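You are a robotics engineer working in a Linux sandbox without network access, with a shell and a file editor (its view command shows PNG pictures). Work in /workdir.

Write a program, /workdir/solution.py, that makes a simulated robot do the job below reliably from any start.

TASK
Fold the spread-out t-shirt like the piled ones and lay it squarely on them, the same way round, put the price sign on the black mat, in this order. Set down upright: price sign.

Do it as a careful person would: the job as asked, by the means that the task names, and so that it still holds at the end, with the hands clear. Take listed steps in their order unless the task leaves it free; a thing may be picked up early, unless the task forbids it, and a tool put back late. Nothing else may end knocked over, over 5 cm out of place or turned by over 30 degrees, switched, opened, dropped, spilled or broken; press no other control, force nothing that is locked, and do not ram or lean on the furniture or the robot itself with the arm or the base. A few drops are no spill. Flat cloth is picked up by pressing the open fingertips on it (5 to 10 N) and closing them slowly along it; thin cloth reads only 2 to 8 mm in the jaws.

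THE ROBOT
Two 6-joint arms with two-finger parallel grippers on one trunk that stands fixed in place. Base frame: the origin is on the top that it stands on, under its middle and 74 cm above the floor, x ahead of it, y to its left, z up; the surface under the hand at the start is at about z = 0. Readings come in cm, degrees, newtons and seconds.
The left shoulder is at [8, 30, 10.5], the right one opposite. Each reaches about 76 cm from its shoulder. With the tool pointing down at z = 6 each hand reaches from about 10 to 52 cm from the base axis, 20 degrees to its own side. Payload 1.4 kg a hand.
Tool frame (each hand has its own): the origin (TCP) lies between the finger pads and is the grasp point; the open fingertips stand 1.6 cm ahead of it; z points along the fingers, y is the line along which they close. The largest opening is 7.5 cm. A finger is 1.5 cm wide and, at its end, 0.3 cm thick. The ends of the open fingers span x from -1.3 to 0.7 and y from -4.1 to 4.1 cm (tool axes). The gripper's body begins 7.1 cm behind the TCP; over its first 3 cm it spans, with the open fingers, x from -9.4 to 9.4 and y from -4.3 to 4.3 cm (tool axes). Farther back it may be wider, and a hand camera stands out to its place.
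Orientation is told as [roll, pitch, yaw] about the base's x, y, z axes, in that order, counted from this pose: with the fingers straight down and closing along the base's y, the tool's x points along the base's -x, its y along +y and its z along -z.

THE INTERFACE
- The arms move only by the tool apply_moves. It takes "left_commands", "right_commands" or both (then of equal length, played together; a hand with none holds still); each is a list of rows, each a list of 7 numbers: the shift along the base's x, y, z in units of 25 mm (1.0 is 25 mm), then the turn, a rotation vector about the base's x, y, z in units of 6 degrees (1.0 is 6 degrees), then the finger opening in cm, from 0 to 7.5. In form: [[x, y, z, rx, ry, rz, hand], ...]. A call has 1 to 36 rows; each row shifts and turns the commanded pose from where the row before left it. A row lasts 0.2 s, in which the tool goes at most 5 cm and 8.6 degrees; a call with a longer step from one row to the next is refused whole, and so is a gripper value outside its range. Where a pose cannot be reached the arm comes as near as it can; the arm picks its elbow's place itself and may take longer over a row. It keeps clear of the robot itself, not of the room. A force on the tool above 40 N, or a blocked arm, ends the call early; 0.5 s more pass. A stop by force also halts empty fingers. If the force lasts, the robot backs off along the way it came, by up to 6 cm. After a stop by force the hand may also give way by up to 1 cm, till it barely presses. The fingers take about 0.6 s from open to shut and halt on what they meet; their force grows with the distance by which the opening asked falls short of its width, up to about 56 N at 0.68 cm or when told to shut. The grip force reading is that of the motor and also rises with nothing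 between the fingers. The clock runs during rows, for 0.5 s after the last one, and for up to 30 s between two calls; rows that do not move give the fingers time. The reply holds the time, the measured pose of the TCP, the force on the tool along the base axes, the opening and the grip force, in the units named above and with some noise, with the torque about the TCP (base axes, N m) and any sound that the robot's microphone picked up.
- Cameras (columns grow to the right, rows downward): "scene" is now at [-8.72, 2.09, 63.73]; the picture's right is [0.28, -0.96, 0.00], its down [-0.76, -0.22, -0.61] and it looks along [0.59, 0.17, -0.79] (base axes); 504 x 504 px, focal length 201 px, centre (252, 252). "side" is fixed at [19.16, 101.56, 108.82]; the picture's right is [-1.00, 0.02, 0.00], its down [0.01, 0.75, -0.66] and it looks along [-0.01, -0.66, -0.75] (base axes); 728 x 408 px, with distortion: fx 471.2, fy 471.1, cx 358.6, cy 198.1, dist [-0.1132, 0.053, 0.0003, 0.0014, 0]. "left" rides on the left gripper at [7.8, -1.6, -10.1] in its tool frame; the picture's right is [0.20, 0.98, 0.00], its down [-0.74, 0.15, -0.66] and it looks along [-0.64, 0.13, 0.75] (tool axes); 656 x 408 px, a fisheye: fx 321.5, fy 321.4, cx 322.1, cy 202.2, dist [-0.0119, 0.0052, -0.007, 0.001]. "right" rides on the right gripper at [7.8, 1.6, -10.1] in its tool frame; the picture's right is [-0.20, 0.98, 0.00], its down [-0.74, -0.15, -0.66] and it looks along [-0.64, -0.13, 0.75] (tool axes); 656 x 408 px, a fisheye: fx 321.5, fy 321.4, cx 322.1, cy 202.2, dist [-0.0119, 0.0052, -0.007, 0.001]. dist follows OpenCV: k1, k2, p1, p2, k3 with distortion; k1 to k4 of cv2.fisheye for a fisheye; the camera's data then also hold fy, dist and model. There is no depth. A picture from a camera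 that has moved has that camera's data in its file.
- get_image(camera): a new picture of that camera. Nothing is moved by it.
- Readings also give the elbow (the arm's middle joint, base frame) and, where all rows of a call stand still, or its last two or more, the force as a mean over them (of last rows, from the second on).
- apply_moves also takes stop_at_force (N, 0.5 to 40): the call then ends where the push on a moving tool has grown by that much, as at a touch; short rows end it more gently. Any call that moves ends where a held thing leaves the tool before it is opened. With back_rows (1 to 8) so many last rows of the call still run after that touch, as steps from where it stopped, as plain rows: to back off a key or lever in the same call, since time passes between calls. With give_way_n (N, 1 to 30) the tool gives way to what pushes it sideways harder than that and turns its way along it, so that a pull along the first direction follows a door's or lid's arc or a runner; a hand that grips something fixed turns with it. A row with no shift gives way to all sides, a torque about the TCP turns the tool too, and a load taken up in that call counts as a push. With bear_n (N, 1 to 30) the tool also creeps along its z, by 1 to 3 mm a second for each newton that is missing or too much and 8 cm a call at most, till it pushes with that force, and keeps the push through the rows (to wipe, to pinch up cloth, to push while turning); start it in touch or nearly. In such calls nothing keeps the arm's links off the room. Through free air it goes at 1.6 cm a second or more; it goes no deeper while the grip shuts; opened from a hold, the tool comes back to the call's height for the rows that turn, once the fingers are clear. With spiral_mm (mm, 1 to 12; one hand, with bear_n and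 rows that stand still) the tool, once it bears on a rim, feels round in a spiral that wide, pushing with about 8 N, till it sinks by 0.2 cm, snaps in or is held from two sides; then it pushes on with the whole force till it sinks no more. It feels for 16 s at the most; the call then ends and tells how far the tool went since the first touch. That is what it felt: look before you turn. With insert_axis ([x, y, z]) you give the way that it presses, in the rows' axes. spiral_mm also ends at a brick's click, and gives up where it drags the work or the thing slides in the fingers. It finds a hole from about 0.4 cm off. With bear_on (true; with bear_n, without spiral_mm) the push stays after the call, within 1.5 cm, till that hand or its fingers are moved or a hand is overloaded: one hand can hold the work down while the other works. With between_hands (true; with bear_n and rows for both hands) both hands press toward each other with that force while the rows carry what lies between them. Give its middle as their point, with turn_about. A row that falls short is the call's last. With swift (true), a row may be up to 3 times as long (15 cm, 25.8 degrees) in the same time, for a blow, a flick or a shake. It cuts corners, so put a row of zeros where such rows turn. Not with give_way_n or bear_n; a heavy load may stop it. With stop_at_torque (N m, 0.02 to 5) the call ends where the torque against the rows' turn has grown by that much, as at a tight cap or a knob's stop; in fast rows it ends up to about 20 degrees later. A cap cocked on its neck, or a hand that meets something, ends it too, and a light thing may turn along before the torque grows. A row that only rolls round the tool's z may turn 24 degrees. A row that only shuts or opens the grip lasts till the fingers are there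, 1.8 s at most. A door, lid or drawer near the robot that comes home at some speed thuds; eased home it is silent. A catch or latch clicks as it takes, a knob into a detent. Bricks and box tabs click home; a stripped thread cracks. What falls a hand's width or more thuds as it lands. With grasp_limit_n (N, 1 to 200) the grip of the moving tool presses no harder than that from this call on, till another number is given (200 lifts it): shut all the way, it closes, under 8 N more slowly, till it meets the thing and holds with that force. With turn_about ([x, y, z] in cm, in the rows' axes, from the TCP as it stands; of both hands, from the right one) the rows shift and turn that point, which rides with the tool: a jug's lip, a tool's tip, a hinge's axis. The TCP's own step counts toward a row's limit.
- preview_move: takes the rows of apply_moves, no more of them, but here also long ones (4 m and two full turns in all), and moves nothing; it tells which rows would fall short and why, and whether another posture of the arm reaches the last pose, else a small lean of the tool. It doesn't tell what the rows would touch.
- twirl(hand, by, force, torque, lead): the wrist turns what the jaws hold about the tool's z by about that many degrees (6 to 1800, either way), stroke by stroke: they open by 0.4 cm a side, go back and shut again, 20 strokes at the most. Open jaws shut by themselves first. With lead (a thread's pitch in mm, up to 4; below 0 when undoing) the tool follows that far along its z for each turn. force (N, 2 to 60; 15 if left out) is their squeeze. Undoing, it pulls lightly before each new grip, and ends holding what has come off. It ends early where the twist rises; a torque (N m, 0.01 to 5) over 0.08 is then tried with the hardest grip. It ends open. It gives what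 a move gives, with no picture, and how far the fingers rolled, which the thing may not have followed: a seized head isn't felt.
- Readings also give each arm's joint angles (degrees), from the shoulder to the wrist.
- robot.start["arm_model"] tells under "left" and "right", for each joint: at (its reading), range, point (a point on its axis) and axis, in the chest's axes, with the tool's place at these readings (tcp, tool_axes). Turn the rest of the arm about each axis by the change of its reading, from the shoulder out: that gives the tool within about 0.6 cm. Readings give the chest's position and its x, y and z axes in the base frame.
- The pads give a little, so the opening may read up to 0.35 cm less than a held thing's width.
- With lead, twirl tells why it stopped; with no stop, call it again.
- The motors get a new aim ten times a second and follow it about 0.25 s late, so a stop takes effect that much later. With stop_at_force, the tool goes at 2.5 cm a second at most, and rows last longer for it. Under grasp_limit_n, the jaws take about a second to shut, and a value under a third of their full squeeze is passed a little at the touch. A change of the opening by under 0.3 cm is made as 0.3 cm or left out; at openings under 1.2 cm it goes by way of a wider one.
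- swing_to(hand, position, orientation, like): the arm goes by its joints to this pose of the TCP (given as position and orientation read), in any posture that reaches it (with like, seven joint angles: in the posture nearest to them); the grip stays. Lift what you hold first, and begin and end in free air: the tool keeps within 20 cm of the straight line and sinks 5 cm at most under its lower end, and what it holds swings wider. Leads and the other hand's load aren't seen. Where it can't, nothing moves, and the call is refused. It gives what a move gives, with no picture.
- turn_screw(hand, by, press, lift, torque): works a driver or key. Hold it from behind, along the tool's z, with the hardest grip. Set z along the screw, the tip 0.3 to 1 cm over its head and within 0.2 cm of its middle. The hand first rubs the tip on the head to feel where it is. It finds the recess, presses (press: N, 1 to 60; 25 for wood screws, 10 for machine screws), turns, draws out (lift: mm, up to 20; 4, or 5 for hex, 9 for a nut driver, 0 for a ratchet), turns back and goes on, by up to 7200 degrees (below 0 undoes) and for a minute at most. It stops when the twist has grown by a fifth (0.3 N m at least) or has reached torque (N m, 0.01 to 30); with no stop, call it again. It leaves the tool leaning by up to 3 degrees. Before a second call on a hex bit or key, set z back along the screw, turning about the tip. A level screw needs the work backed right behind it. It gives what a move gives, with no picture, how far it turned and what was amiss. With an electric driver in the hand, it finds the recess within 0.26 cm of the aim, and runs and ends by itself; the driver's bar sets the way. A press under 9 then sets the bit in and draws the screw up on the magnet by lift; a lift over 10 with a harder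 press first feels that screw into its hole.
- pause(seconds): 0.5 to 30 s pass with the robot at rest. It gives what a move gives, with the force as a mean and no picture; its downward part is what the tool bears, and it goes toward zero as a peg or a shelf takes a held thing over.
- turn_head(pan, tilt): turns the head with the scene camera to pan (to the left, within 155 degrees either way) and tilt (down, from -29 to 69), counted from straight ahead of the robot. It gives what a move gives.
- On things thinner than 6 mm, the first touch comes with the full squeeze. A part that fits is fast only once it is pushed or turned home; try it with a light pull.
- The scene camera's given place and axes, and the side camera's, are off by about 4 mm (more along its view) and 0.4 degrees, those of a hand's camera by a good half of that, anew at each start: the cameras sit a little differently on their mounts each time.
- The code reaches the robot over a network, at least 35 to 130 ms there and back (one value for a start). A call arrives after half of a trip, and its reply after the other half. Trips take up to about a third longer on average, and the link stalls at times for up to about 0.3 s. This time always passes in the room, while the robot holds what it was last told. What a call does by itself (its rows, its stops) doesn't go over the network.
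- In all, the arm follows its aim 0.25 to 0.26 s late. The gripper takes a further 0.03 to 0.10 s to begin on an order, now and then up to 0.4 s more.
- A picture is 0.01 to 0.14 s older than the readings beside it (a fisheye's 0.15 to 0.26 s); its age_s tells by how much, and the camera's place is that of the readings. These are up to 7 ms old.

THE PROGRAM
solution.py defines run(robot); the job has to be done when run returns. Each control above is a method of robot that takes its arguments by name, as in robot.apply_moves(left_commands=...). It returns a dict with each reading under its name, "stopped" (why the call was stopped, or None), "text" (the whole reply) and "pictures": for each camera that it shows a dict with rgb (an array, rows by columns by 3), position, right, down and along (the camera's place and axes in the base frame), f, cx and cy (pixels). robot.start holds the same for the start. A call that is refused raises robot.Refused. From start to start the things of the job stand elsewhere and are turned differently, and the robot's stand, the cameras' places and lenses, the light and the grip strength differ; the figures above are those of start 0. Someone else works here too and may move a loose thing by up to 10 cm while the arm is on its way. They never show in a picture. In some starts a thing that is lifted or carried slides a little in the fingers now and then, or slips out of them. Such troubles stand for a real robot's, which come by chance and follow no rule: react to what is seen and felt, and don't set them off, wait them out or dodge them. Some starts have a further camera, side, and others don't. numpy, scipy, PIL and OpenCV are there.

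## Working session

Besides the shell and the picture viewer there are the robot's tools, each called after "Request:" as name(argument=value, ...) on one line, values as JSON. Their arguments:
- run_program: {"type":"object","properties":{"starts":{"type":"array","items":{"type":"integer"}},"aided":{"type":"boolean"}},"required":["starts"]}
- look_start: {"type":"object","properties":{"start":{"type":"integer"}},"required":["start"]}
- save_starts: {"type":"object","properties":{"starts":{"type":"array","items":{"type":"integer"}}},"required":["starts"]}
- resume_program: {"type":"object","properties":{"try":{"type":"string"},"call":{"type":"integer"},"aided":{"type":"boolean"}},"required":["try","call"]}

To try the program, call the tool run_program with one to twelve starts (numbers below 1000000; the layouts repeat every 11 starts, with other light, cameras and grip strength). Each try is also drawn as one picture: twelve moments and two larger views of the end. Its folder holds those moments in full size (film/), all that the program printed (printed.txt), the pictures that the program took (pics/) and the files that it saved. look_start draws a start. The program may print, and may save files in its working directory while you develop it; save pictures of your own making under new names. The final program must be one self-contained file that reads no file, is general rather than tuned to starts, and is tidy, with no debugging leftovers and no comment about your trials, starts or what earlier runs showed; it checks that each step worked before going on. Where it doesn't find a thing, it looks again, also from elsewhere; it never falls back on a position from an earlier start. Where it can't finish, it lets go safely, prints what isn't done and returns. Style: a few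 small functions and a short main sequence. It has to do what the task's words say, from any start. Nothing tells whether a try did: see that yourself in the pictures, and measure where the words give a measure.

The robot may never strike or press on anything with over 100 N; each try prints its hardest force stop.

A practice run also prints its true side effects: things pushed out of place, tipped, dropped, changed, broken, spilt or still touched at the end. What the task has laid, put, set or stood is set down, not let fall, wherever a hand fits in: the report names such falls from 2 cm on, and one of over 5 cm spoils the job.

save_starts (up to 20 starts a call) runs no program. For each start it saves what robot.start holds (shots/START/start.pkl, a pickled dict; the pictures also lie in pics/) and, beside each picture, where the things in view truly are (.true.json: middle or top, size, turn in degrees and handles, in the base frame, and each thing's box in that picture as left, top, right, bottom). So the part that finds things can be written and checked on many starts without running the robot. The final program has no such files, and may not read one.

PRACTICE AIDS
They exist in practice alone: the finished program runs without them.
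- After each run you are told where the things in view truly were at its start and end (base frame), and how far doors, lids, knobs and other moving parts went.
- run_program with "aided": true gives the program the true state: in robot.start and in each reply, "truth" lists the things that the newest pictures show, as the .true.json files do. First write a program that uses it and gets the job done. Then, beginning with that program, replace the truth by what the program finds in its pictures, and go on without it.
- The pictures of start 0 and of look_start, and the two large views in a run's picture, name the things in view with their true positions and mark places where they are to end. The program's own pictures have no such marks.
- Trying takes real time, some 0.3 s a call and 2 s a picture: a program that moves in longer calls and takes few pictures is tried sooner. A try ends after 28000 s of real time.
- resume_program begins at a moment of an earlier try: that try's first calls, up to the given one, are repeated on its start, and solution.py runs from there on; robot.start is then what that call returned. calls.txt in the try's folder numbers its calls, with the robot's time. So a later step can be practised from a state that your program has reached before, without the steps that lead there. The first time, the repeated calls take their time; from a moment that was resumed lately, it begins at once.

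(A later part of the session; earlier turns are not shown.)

Request:
run_program(starts=[0,1,2,3,4,5,6,7], aided=true)

```text
start 0: the program ran to its end; ended at 51 s after 45 calls; force stops 0; side effects: none; picture: runs/005_start0/film.png
truly, at the start (base frame, cm): red t-shirt middle [34.5, 12.1, 0.2], its own corners (two of the hem, then the upper outer ends) [[59.9, -0.9, 0.2], [54.9, 32.0, 0.2], [19.4, 35.4, 0.3], [26.9, -14.5, 0.3]], the middle of its top edge [14.4, 9.1, 0.2], 100% lying open; price sign middle [16.4, -16.8, 3.0], turned 103.0 degrees; black mat top [21.0, 47.0, 0.2], turned 90.0 degrees; folded red t-shirt middle [44.2, 52.2, 3.1], turned 91.0 degrees; folded red t-shirt middle [43.1, 52.9, 1.0], turned 89.0 degrees
truly, at the end (base frame, cm): red t-shirt middle [30.8, 6.3, 0.9], its own corners (two of the hem, then the upper outer ends) [[41.8, 26.5, 0.2], [34.1, 28.9, 0.2], [32.0, -4.0, 0.1], [33.3, -6.3, 0.1]], the middle of its top edge [25.6, -12.7, 0.2], 54% lying open; price sign middle [16.4, -16.8, 3.0], turned 103.0 degrees; black mat top [21.0, 47.0, 0.2], turned 90.0 degrees; folded red t-shirt middle [44.2, 52.2, 3.1], turned 91.0 degrees; folded red t-shirt middle [43.1, 52.9, 1.0], turned 89.0 degrees
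.5 12.2] [-0. -1. 33.] F[-4. -2. -3.] g6.0 | r [ 34.9 -33.5  11.3] [-0.  0. 21.] F[6. 0. 2.] g6.0
{'own_corners': [[57.5, 23.8, 0.2], [25.9, 34.0, 0.2], [7.1, 5.5, 0.2], [54.3, -11.8, 0.2]], 'neck': [27.7, -11.4, 0.2], 'top_z': 0.7, 'lies_open': 1.0}
hover    t=13.4 real=96  | l [31.  29.9  3.9] [ 2.  2. 66.] F[ 5.  1. -0.] g4.0 | r [18.7 -5.8  4.4] [ 1.  1. 71.] F[-2. -4. -0.] g4.0
touch    t=14.8 real=106  | l [32.  29.2  1.1] [-1. -0. 72.] F[2. 2. 1.] g4.0 | r [19.3 -4.8  0.9] [ 0. -1. 70.] F[-2. -0.  2.] g4.0
pinch    t=23.2 real=220  | l [32.7 29.1  0. ] [-3. -0. 73.] F[-1.  1.  7.] g0.26 | r [19.8 -4.6  0.3] [-0. -2. 70.] F[1. 1. 9.] g0.29
lift     t=25.6 real=260  | l [45.2 25.3 16. ] [-21.  -1.  70.] F[-6.  0. -3.] g0.26 | r [ 32.9 -10.1  15.3] [-20.  -1.  70.] F[-2. -1. -2.] g0.29
lay      t=29.1 real=309  | l [30.  29.9  1.4] [-13.   2.  72.] F[4. 0. 0.] g0.26 | r [18.3 -5.7  2.6] [-16.   1.  72.] F[1. 0. 2.] g0.29
off      t=31.6 real=338  | l [30.1 30.6  8.8] [-15.   0.  72.] F[ 0. -1. -3.] g1.94 | r [17.5 -5.5  9.2] [-17.   2.  72.] F[ 1. -0. -3.] g1.97
away     t=33.5 real=342  | l [29.7 41.4 12.4] [-0. -0. 32.] F[-5. -4. -4.] g1.94 | r [ 34.  -33.6  12.5] [-2. -1. 19.] F[-4.  1. -2.] g1.97
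{'own_corners': [[53.9, 24.9, 0.4], [34.3, 30.5, 0.2], [32.2, -3.5, 0.1], [51.9, -10.7, 0.2]], 'neck': [25.2, -11.2, 0.2], 'top_z': 2.4, 'lies_open': 0.79}
hover    t=35.7 real=348  | l [45.8 25.3  4.3] [ 1.  1. 68.] F[-7. -0. -2.] g3.94 | r [ 34.3 -11.7   4.4] [ 2.  2. 72.] F[-6. -3. -2.] g3.97
touch    t=37.1 real=356  | l [47.1 24.8  1.2] [-1.  0. 74.] F[1. 1. 2.] g3.94 | r [ 35.9 -10.7   1. ] [-0. -1. 74.] F[-0. -0.  2.] g3.97
pinch    t=40.7 real=409  | l [47.4 24.5 -0. ] [-2.  0. 75.] F[1. 0. 8.] g0.2 | r [ 36.4 -10.5   0.2] [-1. -2. 74.] F[3. 2. 8.] g0.29
lift     t=43.4 real=459  | l [32.4 29.2 14.8] [-6.  0. 73.] F[ 4. -1.  2.] g0.2 | r [20.5 -6.8 14.6] [-6. -3. 74.] F[ 1. -1. -3.] g0.29
lay      t=46.6 real=526  | l [44.6 25.   1.8] [ 0.  1. 72.] F[-7. -0. -0.] g0.2 | r [ 33.8 -11.8   2.5] [-2. -0. 71.] F[-5. -2. -1.] g0.29
off      t=49.0 real=566  | l [46.  25.3  9.1] [-1.  0. 72.] F[-3.  0. -2.] g2.0 | r [ 34.4 -11.4   9.3] [-1.  0. 71.] F[ 0.  2. -2.] g2.0
away     t=51.0 real=572  | l [30.  42.  12.3] [ 0. -1. 33.] F[4. 2. 2.] g2.0 | r [ 33.7 -33.8  12.4] [-0.  1. 21.] F[-1. -1. -2.] g2.0
{'own_corners': [[41.8, 26.5, 0.2], [34.1, 28.9, 0.2], [32.0, -4.0, 0.1], [33.3, -6.3, 0.1]], 'neck': [25.6, -12.7, 0.2], 'top_z': 3.3, 'lies_open': 0.54}

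start 1: the program ran to its end; ended at 55 s after 45 calls; force stops 0; side effects: none; picture: runs/005_start1/film.png
truly, at the start (base frame, cm): red t-shirt middle [29.6, 3.5, 0.2], its own corners (two of the hem, then the upper outer ends) [[55.4, -8.7, 0.2], [49.3, 24.1, 0.2], [13.7, 26.2, 0.2], [22.9, -23.4, 0.3]], the middle of its top edge [9.7, -0.2, 0.2], 100% lying open; price sign middle [5.8, -14.6, 3.0], turned 131.0 degrees; black mat top [21.0, 47.0, 0.2], turned 90.0 degrees; folded red t-shirt middle [44.2, 52.2, 3.1], turned 91.0 degrees; folded red t-shirt middle [43.1, 52.9, 1.0], turned 89.0 degrees
truly, at the end (base frame, cm): red t-shirt middle [31.8, 6.3, 0.7], its own corners (two of the hem, then the upper outer ends) [[42.7, 26.5, 0.2], [34.8, 29.4, 0.2], [31.3, -3.2, 0.1], [27.0, -3.9, 0.5]], the middle of its top edge [25.5, -12.3, 0.2], 56% lying open; price sign middle [5.8, -14.6, 3.0], turned 131.0 degrees; black mat top [21.0, 47.0, 0.2], turned 90.0 degrees; folded red t-shirt middle [44.2, 52.2, 3.1], turned 91.0 degrees; folded red t-shirt middle [43.1, 52.9, 1.0], turned 89.0 degrees
 -2. 33.] F[-4. -3. -3.] g6.01 | r [ 34.7 -33.7  11.8] [-0.  1. 21.] F[ 6. -2.  3.] g6.01
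{'own_corners': [[57.5, 23.5, 0.2], [26.0, 34.2, 0.2], [7.0, 5.2, 0.1], [54.3, -11.7, 0.2]], 'neck': [27.7, -11.6, 0.2], 'top_z': 0.8, 'lies_open': 1.0}
hover    t=12.9 real=105  | l [30.7 30.   3.8] [ 2.  2. 66.] F[5. 2. 0.] g4.0 | r [18.4 -5.9  4.3] [ 0.  1. 71.] F[-2. -4. -0.] g4.0
touch    t=14.2 real=114  | l [32.2 29.5  1.1] [-2. -0. 72.] F[0. 1. 3.] g4.0 | r [19.7 -5.   1. ] [ 0. -1. 70.] F[-2.  1.  2.] g4.0
pinch    t=22.0 real=225  | l [32.5 29.5  0.1] [-2. -1. 73.] F[2. 2. 5.] g0.31 | r [19.8 -4.8  0.3] [ 0. -2. 70.] F[0. 0. 6.] g0.33
lift     t=24.3 real=268  | l [45.4 25.3 16.3] [-21.  -1.  71.] F[-5.  0. -4.] g0.31 | r [ 33.4 -10.3  15.5] [-21.  -1.  70.] F[-1. -2. -3.] g0.33
lay      t=27.8 real=315  | l [30.1 30.   1.5] [-13.   2.  72.] F[ 3. -2.  1.] g0.31 | r [18.2 -5.8  2.7] [-16.   0.  72.] F[1. 0. 1.] g0.33
off      t=30.1 real=340  | l [30.1 30.7  8.8] [-15.   0.  72.] F[ 1. -2. -3.] g2.02 | r [17.3 -5.7  9.2] [-17.   1.  72.] F[ 0. -1. -3.] g2.03
away     t=32.1 real=344  | l [29.8 41.3 12.5] [-1.  0. 32.] F[-4. -3. -2.] g2.02 | r [ 33.9 -33.6  12.6] [-1. -1. 19.] F[-4. -0. -3.] g2.03
{'own_corners': [[54.2, 24.4, 0.2], [35.0, 30.5, 0.2], [31.0, -3.3, 0.1], [51.8, -11.2, 0.2]], 'neck': [25.1, -11.5, 0.2], 'top_z': 2.0, 'lies_open': 0.8}
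hover    t=34.2 real=350  | l [46.  24.6  4.5] [ 1.  1. 68.] F[-7. -0. -1.] g4.0 | r [ 34.2 -11.8   4.4] [ 2.  2. 72.] F[-6. -4. -2.] g4.03
touch    t=35.5 real=357  | l [47.5 24.4  1. ] [-1.  0. 74.] F[-1.  1.  3.] g4.0 | r [ 35.7 -11.    1. ] [-0. -1. 73.] F[0. 0. 2.] g4.03
pinch    t=44.1 real=491  | l [47.9 24.3  0.1] [-1. -0. 74.] F[-2.  0.  3.] g0.35 | r [ 36.  -10.8   0.2] [-0. -1. 73.] F[-3. -0.  4.] g0.34
lift     t=46.7 real=538  | l [32.8 29.  16. ] [-7. -1. 73.] F[ 3. -2.  2.] g0.35 | r [20.9 -7.1 15.3] [-7. -4. 73.] F[ 0. -0. -3.] g0.34
lay      t=49.9 real=589  | l [44.8 24.4  1.7] [ 0.  2. 71.] F[-8. -0. -1.] g0.35 | r [ 34.  -12.2   2.3] [-2.  0. 70.] F[-5. -2. -1.] g0.34
off      t=52.4 real=623  | l [46.2 24.8  9.2] [-1.  1. 71.] F[-3. -0. -2.] g2.05 | r [ 34.3 -12.    9.4] [-1.  1. 70.] F[ 0.  0. -2.] g2.04
away     t=54.4 real=627  | l [29.7 42.2 12.2] [ 1.  0. 32.] F[6. 3. 2.] g2.05 | r [ 33.6 -33.7  12.4] [-0.  1. 21.] F[-4. -1. -3.] g2.04
{'own_corners': [[42.7, 26.5, 0.2], [34.8, 29.4, 0.2], [31.3, -3.2, 0.1], [27.0, -3.9, 0.5]], 'neck': [25.5, -12.3, 0.2], 'top_z': 2.7, 'lies_open': 0.56}

start 2: the program ran to its end; ended at 66 s after 47 calls; force stops 0; side effects: none; picture: runs/005_start2/film.png
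truly, at the start (base frame, cm): red t-shirt middle [31.8, 7.8, 0.2], its own corners (two of the hem, then the upper outer ends) [[55.8, -7.6, 0.2], [54.0, 25.6, 0.2], [19.0, 32.4, 0.3], [21.6, -18.0, 0.3]], the middle of its top edge [11.5, 6.7, 0.2], 100% lying open; price sign middle [10.7, -14.0, 3.0], turned -60.0 degrees; black mat top [21.0, 47.0, 0.2], turned 90.0 degrees; folded red t-shirt middle [44.2, 52.2, 3.1], turned 91.0 degrees; folded red t-shirt middle [43.1, 52.9, 1.0], turned 89.0 degrees
truly, at the end (base frame, cm): red t-shirt middle [31.5, 6.9, 0.8], its own corners (two of the hem, then the upper outer ends) [[41.5, 27.3, 0.2], [34.9, 29.7, 0.2], [31.9, -4.4, 0.1], [25.8, -2.5, 0.5]], the middle of its top edge [25.8, -11.9, 0.2], 53% lying open; price sign middle [10.7, -14.0, 3.0], turned -60.0 degrees; black mat top [21.0, 47.0, 0.2], turned 90.0 degrees; folded red t-shirt middle [44.2, 52.2, 3.1], turned 91.0 degrees; folded red t-shirt middle [43.1, 52.9, 1.0], turned 89.0 degrees
3 real=97  | l [30.5 30.5  4.1] [ 2.  1. 68.] F[5. 2. 2.] g3.0 | r [19.3 -5.9  4.3] [ 0.  1. 72.] F[-2. -5. -2.] g3.0
touch    t=14.8 real=108  | l [31.5 29.8  0.8] [-1. -0. 74.] F[2. 1. 2.] g3.0 | r [20.1 -4.5  1. ] [ 0. -1. 72.] F[-1.  1.  2.] g3.0
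bear     t=16.2 real=123  | l [31.8 29.8  0.3] [-2. -1. 74.] F[0. 2. 8.] g3.0 | r [20.3 -4.2  0.4] [-0. -2. 72.] F[-1.  2.  7.] g3.0
pinch    t=22.7 real=219  | l [31.9 29.7  0.3] [-2. -1. 74.] F[-0.  2.  8.] g0.4 | r [20.4 -4.3  0.4] [-0. -2. 72.] F[-0.  1.  8.] g0.4
lift     t=25.4 real=264  | l [45.1 25.7 16. ] [-21.  -0.  72.] F[-7. -0. -4.] g0.4 | r [ 33.8 -10.1  15.3] [-21.  -0.  72.] F[-4. -3. -4.] g0.4
lay      t=29.2 real=318  | l [29.9 30.3  1.3] [-14.   1.  73.] F[ 5. -0.  1.] g0.4 | r [18.8 -5.4  2.6] [-17.   0.  73.] F[1. 0. 2.] g0.4
off      t=31.3 real=341  | l [29.6 30.9  8.7] [-16.   0.  72.] F[ 0. -2. -3.] g1.98 | r [18.1 -5.   9.2] [-17.   1.  73.] F[ 1.  0. -2.] g2.01
away     t=33.3 real=345  | l [29.9 41.4 12.5] [-0. -0. 32.] F[-4. -4. -2.] g1.98 | r [ 33.6 -33.8  12.5] [-1. -1. 19.] F[-5.  0. -3.] g2.01
{'own_corners': [[54.0, 25.5, 0.2], [34.9, 30.7, 0.2], [31.5, -4.1, 0.1], [52.5, -10.2, 0.2]], 'neck': [25.8, -11.1, 0.4], 'top_z': 1.8, 'lies_open': 0.81}
hover    t=35.6 real=351  | l [45.7 25.8  4.4] [ 1.  1. 69.] F[-8. -1. -2.] g3.0 | r [ 35.3 -11.    4.3] [ 2.  1. 73.] F[-6. -5. -2.] g3.0
touch    t=37.5 real=363  | l [47.6 25.1  1.1] [-1.  0. 76.] F[1. 1. 3.] g3.0 | r [ 36.5 -10.2   0.9] [-0. -1. 74.] F[2. 1. 4.] g3.0
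bear     t=38.9 real=378  | l [47.6 25.   0.3] [-1.  0. 76.] F[1. 0. 5.] g3.0 | r [ 36.5 -10.2   0.3] [-0. -2. 74.] F[1. 1. 6.] g3.0
pinch    t=55.0 real=680  | l [47.7 24.9  0.3] [-2.  0. 76.] F[3. 1. 8.] g0.49 | r [ 36.5 -10.2   0.2] [-1. -2. 74.] F[-1.  1.  9.] g0.26
lift     t=57.7 real=745  | l [32.5 29.7 15.1] [-6. -0. 74.] F[ 1. -1.  2.] g0.43 | r [21.4 -6.6 14.8] [-7. -4. 75.] F[ 0. -0. -3.] g0.26
lay      t=61.0 real=810  | l [44.4 25.3  1.9] [ 0.  2. 72.] F[-7. -0. -1.] g0.4 | r [ 34.6 -11.5   2.2] [-2.  0. 72.] F[-5. -2. -1.] g0.26
off      t=63.7 real=840  | l [45.8 25.8  9. ] [-1.  0. 73.] F[-4.  0. -2.] g2.01 | r [ 34.9 -11.4   8.9] [-1.  1. 72.] F[ 0.  0. -1.] g1.98
away     t=65.7 real=843  | l [30.3 42.  12.3] [ 0. -0. 33.] F[5. 2. 2.] g2.01 | r [ 33.8 -33.8  12.4] [-1.  2. 21.] F[-0. -1. -3.] g1.98
{'own_corners': [[41.5, 27.3, 0.2], [34.9, 29.7, 0.2], [31.9, -4.4, 0.1], [25.8, -2.5, 0.5]], 'neck': [25.8, -11.9, 0.2], 'top_z': 3.1, 'lies_open': 0.53}

start 3: the program ran to its end; ended at 56 s after 45 calls; force stops 0; side effects: none; picture: runs/005_start3/film.png
truly, at the start (base frame, cm): red t-shirt middle [35.4, 11.7, 0.2], its own corners (two of the hem, then the upper outer ends) [[59.7, -3.3, 0.2], [57.3, 29.9, 0.2], [22.2, 36.0, 0.3], [25.8, -14.3, 0.3]], the middle of its top edge [15.2, 10.2, 0.2], 100% lying open; price sign middle [2.1, -13.1, 3.0], turned -128.0 degrees; black mat top [21.0, 47.0, 0.2], turned 90.0 degrees; folded red t-shirt middle [44.2, 52.2, 3.1], turned 91.0 degrees; folded red t-shirt middle [43.1, 52.9, 1.0], turned 89.0 degrees
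truly, at the end (base frame, cm): red t-shirt middle [37.3, 4.9, 0.7], its own corners (two of the hem, then the upper outer ends) [[49.5, 24.1, 0.2], [41.5, 27.4, 0.2], [37.6, -6.9, 0.5], [32.6, -3.6, 0.1]], the middle of its top edge [30.3, -13.3, 0.2], 55% lying open; price sign middle [2.1, -13.1, 3.0], turned -128.0 degrees; black mat top [21.0, 47.0, 0.2], turned 90.0 degrees; folded red t-shirt middle [44.2, 52.2, 3.1], turned 91.0 degrees; folded red t-shirt middle [43.1, 52.9, 1.0], turned 89.0 degrees
. -0. 32.] F[-5. -2. -3.] g6.0 | r [ 33.7 -34.2  11.4] [ 1.  3. 21.] F[ 7. -0.  2.] g6.0
{'own_corners': [[57.8, 24.3, 0.2], [26.1, 34.5, 0.3], [7.3, 5.6, 0.2], [54.7, -11.4, 0.2]], 'neck': [28.1, -11.3, 0.2], 'top_z': 0.9, 'lies_open': 1.0}
hover    t=12.8 real=100  | l [50.5 24.7  4.2] [-0. -0. 67.] F[-9.  1. -4.] g5.49 | r [ 37.2 -11.3   4.1] [ 1.  0. 69.] F[-7. -4. -2.] g5.49
touch    t=14.0 real=108  | l [50.1 24.3  1. ] [ 1.  0. 73.] F[2. 0. 2.] g5.49 | r [ 38.6 -11.1   1.2] [-0. -1. 72.] F[-0. -1.  2.] g5.49
pinch    t=18.6 real=170  | l [51.2 23.8  0.2] [-2.  1. 73.] F[6. 1. 8.] g0.33 | r [ 39.1 -11.    0.3] [-1. -1. 72.] F[4. 3. 8.] g0.45
lift     t=21.1 real=217  | l [36.1 29.4 15.1] [-6. -0. 72.] F[ 4. -2.  4.] g0.33 | r [23.8 -6.5 14.8] [-7. -4. 73.] F[ 1.  1. -1.] g0.45
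lay      t=24.7 real=284  | l [51.8 23.5  2.2] [-1.  2. 70.] F[-9. -0. -2.] g0.33 | r [ 39.8 -12.9   2.4] [-2. -0. 70.] F[-6. -2.  0.] g0.45
off      t=27.1 real=314  | l [52.3 23.9  8.8] [-5. -1. 70.] F[ 2. -0.  0.] g2.01 | r [ 40.2 -12.9   9.9] [-2. -0. 70.] F[-4. -2. -2.] g2.04
away     t=28.8 real=318  | l [30.4 42.3 12.7] [-0. -0. 34.] F[4. 3. 3.] g2.01 | r [ 34.1 -33.8  12. ] [ 0.  2. 21.] F[ 7. -0.  1.] g2.04
{'own_corners': [[49.7, 24.7, 0.2], [30.2, 32.1, 0.2], [10.5, 2.4, 0.2], [33.1, -4.4, 0.2]], 'neck': [31.7, -13.9, 0.2], 'top_z': 2.2, 'lies_open': 0.8}
hover    t=30.8 real=323  | l [35.2 27.6  4.9] [-0.  1. 65.] F[-0.  1.  2.] g5.52 | r [22.5 -8.3  4.2] [ 1.  1. 70.] F[-3. -4. -2.] g5.46
touch    t=32.1 real=332  | l [36.  27.4  0.4] [ 0.  0. 73.] F[0. 0. 2.] g5.52 | r [23.7 -7.   1. ] [ 0. -1. 70.] F[-1.  1.  3.] g5.46
pinch    t=41.3 real=462  | l [36.7 27.3  0.2] [-2.  0. 73.] F[1. 1. 9.] g0.45 | r [24.  -6.9  0.4] [-1. -2. 70.] F[1. 1. 7.] g0.33
lift     t=43.9 real=511  | l [49.2 23.  16. ] [-20.  -0.  70.] F[-9. -0. -5.] g0.42 | r [ 37.2 -12.5  15.5] [-21.  -2.  71.] F[-4. -3. -3.] g0.33
lay      t=47.1 real=569  | l [37.3 26.9  1. ] [-14.   2.  71.] F[ 6. -2.  1.] g0.42 | r [25.1 -9.   1.5] [-16.   2.  72.] F[3. 6. 0.] g0.33
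off      t=54.2 real=650  | l [37.3 27.8  8.3] [-15.   0.  72.] F[-0. -1. -2.] g2.04 | r [23.9 -9.2  8.8] [-15.   2.  71.] F[ 1. -0. -3.] g2.04
away     t=56.2 real=654  | l [29.9 41.7 12.7] [-1. -1. 32.] F[-4. -3. -4.] g2.04 | r [ 34.1 -33.7  12.8] [-2. -1. 19.] F[-5.  0. -4.] g2.04
{'own_corners': [[49.5, 24.1, 0.2], [41.5, 27.4, 0.2], [37.6, -6.9, 0.5], [32.6, -3.6, 0.1]], 'neck': [30.3, -13.3, 0.2], 'top_z': 2.3, 'lies_open': 0.55}

start 4: the program ran to its end; ended at 65 s after 45 calls; force stops 0; side effects: none; picture: runs/005_start4/film.png
truly, at the start (base frame, cm): red t-shirt middle [33.3, 11.3, 0.2], its own corners (two of the hem, then the upper outer ends) [[58.1, -2.8, 0.2], [54.6, 30.3, 0.2], [19.2, 35.2, 0.3], [24.5, -15.0, 0.3]], the middle of its top edge [13.1, 9.2, 0.2], 100% lying open; price sign middle [7.7, -9.5, 3.0], turned -133.0 degrees; black mat top [21.0, 47.0, 0.2], turned 90.0 degrees; folded red t-shirt middle [44.2, 52.2, 3.1], turned 91.0 degrees; folded red t-shirt middle [43.1, 52.9, 1.0], turned 89.0 degrees
truly, at the end (base frame, cm): red t-shirt middle [30.2, 2.9, 1.2], its own corners (two of the hem, then the upper outer ends) [[49.9, 5.8, 0.2], [35.2, 28.1, 0.2], [31.3, -3.6, 0.1], [25.3, -12.2, 0.1]], the middle of its top edge [23.1, -13.0, 0.3], 52% lying open; price sign middle [7.7, -9.5, 3.0], turned -133.0 degrees; black mat top [21.0, 47.0, 0.2], turned 90.0 degrees; folded red t-shirt middle [44.2, 52.2, 3.1], turned 91.0 degrees; folded red t-shirt middle [43.1, 52.9, 1.0], turned 89.0 degrees
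2.6] [ 0. -0. 32.] F[-6. -4. -4.] g6.01 | r [ 33.4 -34.2  10.6] [ 3.  4. 21.] F[ 5. -1.  2.] g6.01
{'own_corners': [[57.7, 21.4, 0.2], [26.9, 34.1, 0.2], [6.0, 7.0, 0.1], [51.9, -13.7, 0.2]], 'neck': [25.2, -11.5, 0.2], 'top_z': 0.8, 'lies_open': 1.0}
hover    t=13.5 real=95  | l [31.9 29.6  4.1] [ 2.  1. 63.] F[5. 1. 2.] g4.99 | r [16.6 -5.1  4.4] [ 2.  0. 67.] F[-2. -4. -1.] g4.99
touch    t=15.0 real=104  | l [32.4 29.   0.7] [-1. -0. 68.] F[1. 1. 2.] g4.99 | r [17.6 -4.3  1.1] [-0. -1. 66.] F[-0.  0.  3.] g4.99
pinch    t=24.4 real=256  | l [33.1 28.8  0.1] [-3. -1. 68.] F[1. 1. 4.] g0.31 | r [18.  -4.3  0.2] [-1. -1. 66.] F[-1.  0.  4.] g0.27
lift     t=26.9 real=298  | l [45.5 23.5 16.4] [-21.  -1.  66.] F[-6.  0. -3.] g0.31 | r [ 30.7 -10.6  15.4] [-20.   0.  66.] F[-0.  0. -3.] g0.27
lay      t=30.6 real=365  | l [30.5 29.   1.3] [ 1.  3. 68.] F[4. 1. 0.] g0.31 | r [16.4 -4.6  3. ] [-2. -0. 68.] F[ 1. -1.  3.] g0.27
off      t=33.1 real=399  | l [31.1 29.4  8.7] [-0.  1. 68.] F[-1. -1. -2.] g1.99 | r [16.2 -4.4  9.5] [-2.  0. 67.] F[ 1.  1. -1.] g1.99
away     t=35.1 real=404  | l [29.7 41.8 12.7] [ 0. -1. 32.] F[-4. -3. -3.] g1.99 | r [ 33.8 -33.7  12.6] [-1. -1. 19.] F[-5. -0. -3.] g1.99
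{'own_corners': [[54.8, 22.5, 0.3], [33.9, 30.1, 0.2], [31.1, -3.4, 0.1], [50.0, -13.1, 0.2]], 'neck': [23.7, -11.5, 0.2], 'top_z': 2.2, 'lies_open': 0.78}
hover    t=37.2 real=410  | l [46.6 23.3  4.1] [ 1.  1. 64.] F[-8. -1. -2.] g4.99 | r [ 32.8 -12.3   4.3] [ 2.  1. 68.] F[-6. -4. -0.] g4.99
touch    t=38.6 real=416  | l [48.2 22.7  1.2] [-1.  0. 71.] F[1. 1. 1.] g4.99 | r [ 34.5 -11.5   1. ] [-1. -1. 69.] F[1. 1. 3.] g4.99
pinch    t=54.2 real=602  | l [48.3 22.6  0.2] [-1. -0. 71.] F[-3.  1.  0.] g0.0 | r [ 34.7 -11.5   0.1] [-1. -1. 70.] F[-2. -0.  3.] g0.31
lift     t=56.9 real=637  | l [34.  28.1 16. ] [-7. -0. 70.] F[ 3. -2.  2.] g0.0 | r [19.6 -7.  15.8] [-7. -3. 69.] F[ 2.  0. -2.] g0.31
lay      t=60.4 real=675  | l [45.3 23.1  1.9] [ 1.  2. 68.] F[-7.  1. -1.] g0.0 | r [ 32.5 -12.3   2.2] [-2.  0. 68.] F[-6. -3. -0.] g0.31
off      t=62.7 real=699  | l [46.3 23.   9. ] [-0.  1. 68.] F[-3.  1. -3.] g1.99 | r [ 33.2 -11.8   9. ] [-2. -0. 68.] F[ 0.  1. -2.] g2.03
away     t=64.6 real=702  | l [30.2 41.9 12.5] [ 0. -0. 34.] F[5. 3. 3.] g1.99 | r [ 33.8 -33.4  12.6] [-0.  0. 21.] F[-1.  1. -2.] g2.03
{'own_corners': [[49.9, 5.8, 0.2], [35.2, 28.1, 0.2], [31.3, -3.6, 0.1], [25.3, -12.2, 0.1]], 'neck': [23.1, -13.0, 0.3], 'top_z': 5.8, 'lies_open': 0.52}

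start 5: the program ran to its end; ended at 63 s after 45 calls; force stops 0; side effects: none; picture: runs/005_start5/film.png
truly, at the start (base frame, cm): red t-shirt middle [31.8, 12.5, 0.2], its own corners (two of the hem, then the upper outer ends) [[55.5, -3.4, 0.2], [54.4, 29.8, 0.2], [19.5, 37.3, 0.3], [21.1, -13.1, 0.3]], the middle of its top edge [11.5, 11.8, 0.2], 100% lying open; price sign middle [1.6, -12.9, 3.0], turned -110.0 degrees; black mat top [21.0, 47.0, 0.2], turned 90.0 degrees; folded red t-shirt middle [44.2, 52.2, 3.1], turned 91.0 degrees; folded red t-shirt middle [43.1, 52.9, 1.0], turned 89.0 degrees
truly, at the end (base frame, cm): red t-shirt middle [31.2, 6.1, 0.9], its own corners (two of the hem, then the upper outer ends) [[42.9, 25.7, 0.2], [35.1, 28.7, 0.2], [33.4, -5.6, 0.1], [27.9, -3.7, 0.5]], the middle of its top edge [25.0, -12.5, 0.2], 56% lying open; price sign middle [1.6, -12.9, 3.0], turned -110.0 degrees; black mat top [21.0, 47.0, 0.2], turned 90.0 degrees; folded red t-shirt middle [44.2, 52.2, 3.1], turned 91.0 degrees; folded red t-shirt middle [43.1, 52.9, 1.0], turned 89.0 degrees
.] F[-5. -4. -3.] g6.0 | r [ 34.1 -34.   11.5] [ 0.  2. 21.] F[ 6. -0.  2.] g6.0
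{'own_corners': [[58.0, 23.1, 0.2], [26.8, 34.4, 0.2], [7.1, 6.8, 0.2], [53.7, -12.0, 0.1]], 'neck': [27.1, -10.9, 0.2], 'top_z': 0.8, 'lies_open': 1.0}
hover    t=13.3 real=109  | l [31.6 30.3  3.9] [ 2.  1. 64.] F[4. 1. 1.] g3.99 | r [18.3 -5.2  4.5] [ 1.  1. 69.] F[-2. -4. -1.] g3.99
touch    t=14.7 real=118  | l [32.8 29.6  1.2] [-1. -1. 70.] F[-0.  2.  2.] g3.99 | r [19.  -3.8  1.1] [ 0. -1. 68.] F[-1.  2.  2.] g3.99
pinch    t=23.3 real=223  | l [33.2 29.4  0.3] [-2. -0. 71.] F[-2.  1.  8.] g0.33 | r [19.3 -3.7  0.4] [ 0. -2. 68.] F[0. 2. 6.] g0.33
lift     t=26.0 real=267  | l [48.1 24.3 18.1] [-22.  -1.  69.] F[-6. -0. -3.] g0.33 | r [ 34.5 -10.7  18. ] [-21.  -2.  68.] F[-4. -4. -4.] g0.33
lay      t=30.1 real=322  | l [30.6 30.   1.4] [-13.   2.  70.] F[ 5. -0.  0.] g0.33 | r [17.9 -5.   2.2] [-17.   2.  70.] F[1. 1. 3.] g0.33
off      t=32.6 real=348  | l [30.2 30.6  8.9] [-14.   0.  70.] F[ 1. -1. -2.] g2.04 | r [17.  -4.7  8.7] [-17.   3.  69.] F[ 2. -1. -2.] g2.01
away     t=34.8 real=352  | l [30.  41.3 12.5] [-1.  0. 31.] F[-5. -3. -4.] g2.04 | r [ 33.8 -33.5  12.7] [-0. -1. 19.] F[-5.  0. -4.] g2.01
{'own_corners': [[54.8, 24.6, 0.3], [35.3, 30.5, 0.1], [32.3, -5.0, 0.1], [51.8, -11.1, 0.2]], 'neck': [25.3, -11.1, 0.2], 'top_z': 2.2, 'lies_open': 0.8}
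hover    t=37.1 real=358  | l [46.6 24.8  4.3] [ 1.  1. 69.] F[-8.  1. -2.] g4.02 | r [ 34.6 -11.3   4. ] [ 2.  1. 71.] F[-6. -5. -1.] g4.02
touch    t=38.4 real=366  | l [47.9 24.5  1.1] [-0. -0. 72.] F[1. 0. 2.] g4.02 | r [ 35.5 -10.9   1. ] [ 0. -1. 72.] F[-2.  0.  2.] g4.02
pinch    t=51.8 real=562  | l [48.6 24.4  0.1] [-2. -0. 73.] F[0. 0. 5.] g0.21 | r [ 36.2 -10.6   0.2] [-1. -2. 72.] F[-2. -0.  6.] g0.33
lift     t=54.6 real=606  | l [31.4 30.1 17.3] [-8. -1. 72.] F[ 2. -1.  4.] g0.21 | r [18.8 -6.  17. ] [-8. -8. 72.] F[ 1. -0. -2.] g0.33
lay      t=58.5 real=658  | l [45.5 25.   1.8] [ 0.  2. 71.] F[-8.  1. -2.] g0.21 | r [ 34.3 -11.9   2.2] [-2.  0. 70.] F[-5. -2. -1.] g0.33
off      t=61.0 real=685  | l [46.9 25.3  9.2] [-1.  0. 71.] F[-3.  0. -2.] g2.01 | r [ 34.7 -11.8   8.9] [-1.  1. 71.] F[ 0.  0. -3.] g2.04
away     t=62.8 real=689  | l [29.8 41.9 12.1] [ 1.  0. 34.] F[4. 2. 2.] g2.01 | r [ 33.8 -33.5  12.1] [-1.  1. 21.] F[-0. -2. -3.] g2.04
{'own_corners': [[42.9, 25.7, 0.2], [35.1, 28.7, 0.2], [33.4, -5.6, 0.1], [27.9, -3.7, 0.5]], 'neck': [25.0, -12.5, 0.2], 'top_z': 3.4, 'lies_open': 0.56}

start 6: the program ran to its end; ended at 50 s after 45 calls; force stops 0; side effects: none; picture: runs/005_start6/film.png
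truly, at the start (base frame, cm): red t-shirt middle [34.2, 5.0, 0.2], its own corners (two of the hem, then the upper outer ends) [[57.8, -11.1, 0.2], [56.9, 22.2, 0.2], [22.1, 29.9, 0.3], [23.4, -20.5, 0.3]], the middle of its top edge [13.9, 4.5, 0.2], 100% lying open; price sign middle [1.7, -17.4, 3.0], turned -119.0 degrees; black mat top [21.0, 47.0, 0.2], turned 90.0 degrees; folded red t-shirt middle [44.2, 52.2, 3.1], turned 91.0 degrees; folded red t-shirt middle [43.1, 52.9, 1.0], turned 89.0 degrees
truly, at the end (base frame, cm): red t-shirt middle [37.9, 4.8, 0.7], its own corners (two of the hem, then the upper outer ends) [[48.6, 25.2, 0.2], [39.9, 27.5, 0.2], [37.9, -6.6, 0.5], [31.3, -4.3, 0.1]], the middle of its top edge [32.5, -14.3, 0.2], 54% lying open; price sign middle [1.7, -17.4, 3.0], turned -119.0 degrees; black mat top [21.0, 47.0, 0.2], turned 90.0 degrees; folded red t-shirt middle [44.2, 52.2, 3.1], turned 91.0 degrees; folded red t-shirt middle [43.1, 52.9, 1.0], turned 89.0 degrees
] F[-4. -2. -2.] g6.01 | r [ 33.9 -34.2  11.4] [ 1.  3. 21.] F[ 6. -1.  3.] g6.01
{'own_corners': [[57.8, 23.9, 0.2], [26.2, 34.3, 0.3], [7.2, 5.1, 0.2], [54.7, -11.8, 0.2]], 'neck': [28.0, -11.7, 0.2], 'top_z': 0.8, 'lies_open': 1.0}
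hover    t=12.7 real=103  | l [50.3 24.   4.3] [-1.  0. 66.] F[-8.  1. -1.] g4.0 | r [ 37.1 -12.    4.4] [ 1.  1. 69.] F[-6. -4. -1.] g4.0
touch    t=14.1 real=112  | l [50.3 23.7  1.2] [ 1.  1. 73.] F[-1.  0.  2.] g4.0 | r [ 38.6 -11.6   1.1] [-0. -1. 72.] F[-1.  0.  2.] g4.0
pinch    t=17.1 real=148  | l [50.5 23.6  0.4] [ 0.  1. 73.] F[-6.  1.  2.] g0.31 | r [ 38.8 -11.5   0.3] [-1. -1. 72.] F[-2. -0.  4.] g0.34
lift     t=19.7 real=187  | l [36.7 28.9 15.6] [-7.  1. 72.] F[ 4. -1.  3.] g0.31 | r [23.8 -7.  15. ] [-7. -4. 72.] F[ 0.  2. -1.] g0.34
lay      t=23.2 real=237  | l [51.9 23.3  2.3] [-1.  2. 70.] F[-10.  -1.  -3.] g0.31 | r [ 39.7 -13.6   2.8] [-2. -1. 70.] F[-5. -1. -2.] g0.34
off      t=25.9 real=274  | l [52.2 24.1  8.1] [-3. -1. 70.] F[-0. -1. -3.] g2.02 | r [ 39.4 -14.3   9.6] [-1.  1. 70.] F[-2. -0. -2.] g2.03
away     t=27.8 real=278  | l [30.7 42.8 13.2] [-1. -1. 32.] F[5. 2. 2.] g2.02 | r [ 34.2 -33.6  12.4] [-1.  1. 21.] F[5. 0. 2.] g2.03
{'own_corners': [[48.7, 25.6, 0.2], [29.0, 32.1, 0.2], [10.8, 1.4, 0.2], [32.5, -4.4, 0.1]], 'neck': [32.9, -13.6, 0.2], 'top_z': 2.3, 'lies_open': 0.81}
hover    t=30.0 real=285  | l [33.8 27.3  4.9] [-0.  1. 70.] F[1. 0. 1.] g4.0 | r [23.8 -8.5  4.3] [ 0.  0. 73.] F[-3. -4. -1.] g4.03
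touch    t=31.4 real=293  | l [35.1 27.6  0.7] [-0.  0. 75.] F[ 0. -1.  2.] g4.0 | r [24.8 -7.3  1.2] [-0. -1. 73.] F[-0.  1.  3.] g4.03
pinch    t=35.0 real=340  | l [35.7 27.7  0.3] [-2. -0. 76.] F[ 0. -1. 10.] g0.34 | r [24.9 -7.2  0.4] [-0. -2. 73.] F[1. 3. 7.] g0.34
lift     t=37.4 real=384  | l [48.9 24.6 16. ] [-21.  -0.  74.] F[-6. -1. -3.] g0.32 | r [ 38.5 -11.9  16.3] [-21.  -4.  74.] F[-4. -3. -4.] g0.32
lay      t=40.7 real=448  | l [36.  27.3  0.9] [-13.   2.  74.] F[ 5. -4.  2.] g0.32 | r [25.8 -9.4  1.1] [-15.   3.  75.] F[3. 5. 0.] g0.32
off      t=47.7 real=545  | l [35.9 28.3  8.4] [-14.   1.  74.] F[ 0. -1. -3.] g2.02 | r [24.4 -9.9  8.4] [-15.   5.  75.] F[ 0. -1. -3.] g2.02
away     t=49.7 real=549  | l [30.  41.8 12.5] [-1. -2. 32.] F[-5. -4. -3.] g2.02 | r [ 34.5 -33.5  12.9] [-2. -1. 19.] F[-4.  0. -3.] g2.02
{'own_corners': [[48.6, 25.2, 0.2], [39.9, 27.5, 0.2], [37.9, -6.6, 0.5], [31.3, -4.3, 0.1]], 'neck': [32.5, -14.3, 0.2], 'top_z': 2.4, 'lies_open': 0.54}

start 7: the program ran to its end; ended at 64 s after 47 calls; force stops 0; side effects: none; picture: runs/005_start7/film.png
truly, at the start (base frame, cm): red t-shirt middle [30.3, 8.9, 0.2], its own corners (two of the hem, then the upper outer ends) [[53.7, -7.5, 0.2], [53.3, 25.8, 0.2], [18.9, 33.9, 0.2], [19.1, -16.4, 0.3]], the middle of its top edge [10.1, 8.7, 0.2], 100% lying open; price sign middle [2.7, -16.4, 3.0], turned 53.0 degrees; black mat top [21.0, 47.0, 0.2], turned 90.0 degrees; folded red t-shirt middle [44.2, 52.2, 3.1], turned 91.0 degrees; folded red t-shirt middle [43.1, 52.9, 1.0], turned 89.0 degrees
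truly, at the end (base frame, cm): red t-shirt middle [32.4, 8.4, 0.7], its own corners (two of the hem, then the upper outer ends) [[43.2, 29.7, 0.2], [31.5, 31.3, 0.2], [30.9, -2.9, 0.2], [29.2, -1.0, 0.5]], the middle of its top edge [29.2, -11.3, 0.2], 59% lying open; price sign middle [2.7, -16.4, 3.0], turned 53.0 degrees; black mat top [21.0, 47.0, 0.2], turned 90.0 degrees; folded red t-shirt middle [44.2, 52.2, 3.1], turned 91.0 degrees; folded red t-shirt middle [43.1, 52.9, 1.0], turned 89.0 degrees
.3 30.5  3.9] [ 3.  2. 70.] F[4. 2. 0.] g5.01 | r [20.2 -5.7  4.3] [ 1.  0. 74.] F[-2. -4. -0.] g5.01
touch    t=14.7 real=91  | l [31.2 29.7  0.6] [-1. -0. 76.] F[3. 2. 0.] g5.01 | r [21.3 -4.8  1. ] [ 0. -1. 73.] F[-1.  1.  3.] g5.01
bear     t=16.1 real=105  | l [31.7 29.7  0.2] [-2. -1. 76.] F[2. 1. 8.] g5.01 | r [21.5 -4.5  0.3] [ 0. -1. 73.] F[-1.  2.  9.] g5.01
pinch    t=24.5 real=217  | l [32.2 29.3  0.1] [-4.  0. 76.] F[-1.  2. 11.] g0.31 | r [21.8 -4.6  0.1] [-1. -2. 74.] F[-1. -0. 10.] g0.29
lift     t=26.9 real=260  | l [44.9 26.5 15.6] [-21.  -1.  75.] F[-5.  0. -3.] g0.31 | r [35.2 -9.4 14.5] [-20.  -1.  74.] F[-2. -1. -3.] g0.29
lay      t=30.4 real=308  | l [29.4 30.4  1.3] [-13.   2.  75.] F[ 4. -0.  0.] g0.31 | r [20.  -5.8  2.8] [-17.   1.  76.] F[ 1. -1.  2.] g0.29
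off      t=32.8 real=342  | l [29.5 30.9  8.8] [-15.   0.  75.] F[ 1. -1. -3.] g2.02 | r [19.3 -5.6  9.3] [-17.   2.  75.] F[ 0.  0. -2.] g1.98
away     t=34.8 real=346  | l [29.9 41.5 12.5] [-0. -0. 32.] F[-4. -2. -3.] g2.02 | r [ 33.7 -33.6  12.4] [-1. -0. 19.] F[-4.  0. -4.] g1.98
{'own_corners': [[54.1, 27.1, 0.3], [32.1, 31.5, 0.2], [30.5, -3.4, 0.2], [54.2, -8.7, 0.2]], 'neck': [27.6, -10.9, 0.2], 'top_z': 2.6, 'lies_open': 0.85}
hover    t=37.4 real=353  | l [46.  26.8  4.3] [ 1.  1. 74.] F[-9.  0. -2.] g5.01 | r [ 37.3 -10.1   4.7] [ 1.  1. 77.] F[-7. -4. -1.] g4.98
touch    t=38.8 real=360  | l [47.1 26.3  1.3] [-1.  0. 76.] F[0. 1. 2.] g5.01 | r [ 37.9 -10.    0.9] [ 0. -0. 76.] F[ 0. -0.  3.] g4.98
bear     t=40.2 real=377  | l [47.5 26.3  0.2] [-1.  0. 77.] F[ 2. -0.  5.] g5.01 | r [38.1 -9.9  0.1] [ 0. -1. 76.] F[1. 1. 6.] g4.98
pinch    t=53.2 real=569  | l [47.6 26.1 -0. ] [-2.  1. 77.] F[ 0.  0. 10.] g0.3 | r [ 38.1 -10.   -0.2] [-0. -1. 77.] F[-1.  1. 10.] g0.27
lift     t=55.9 real=609  | l [32.5 30.3 14.4] [-6. -1. 77.] F[ 3. -2.  2.] g0.3 | r [23.  -6.9 14. ] [-7. -3. 77.] F[-0.  1. -3.] g0.27
lay      t=59.2 real=649  | l [44.7 26.9  1.9] [ 0.  2. 75.] F[-8.  0. -1.] g0.3 | r [ 36.5 -10.6   2.4] [-2. -0. 74.] F[-5. -1. -1.] g0.27
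off      t=61.2 real=673  | l [45.9 27.2  9. ] [-1.  1. 76.] F[-2.  0. -2.] g2.0 | r [ 37.  -10.5   9.4] [-2.  0. 75.] F[-0.  1. -2.] g1.98
away     t=63.4 real=676  | l [30.1 41.8 12.3] [ 1. -0. 32.] F[5. 2. 2.] g2.0 | r [ 34.2 -33.7  12.4] [-1.  0. 21.] F[ 5. -1.  2.] g1.98
{'own_corners': [[43.2, 29.7, 0.2], [31.5, 31.3, 0.2], [30.9, -2.9, 0.2], [29.2, -1.0, 0.5]], 'neck': [29.2, -11.3, 0.2], 'top_z': 2.2, 'lies_open': 0.59}
```

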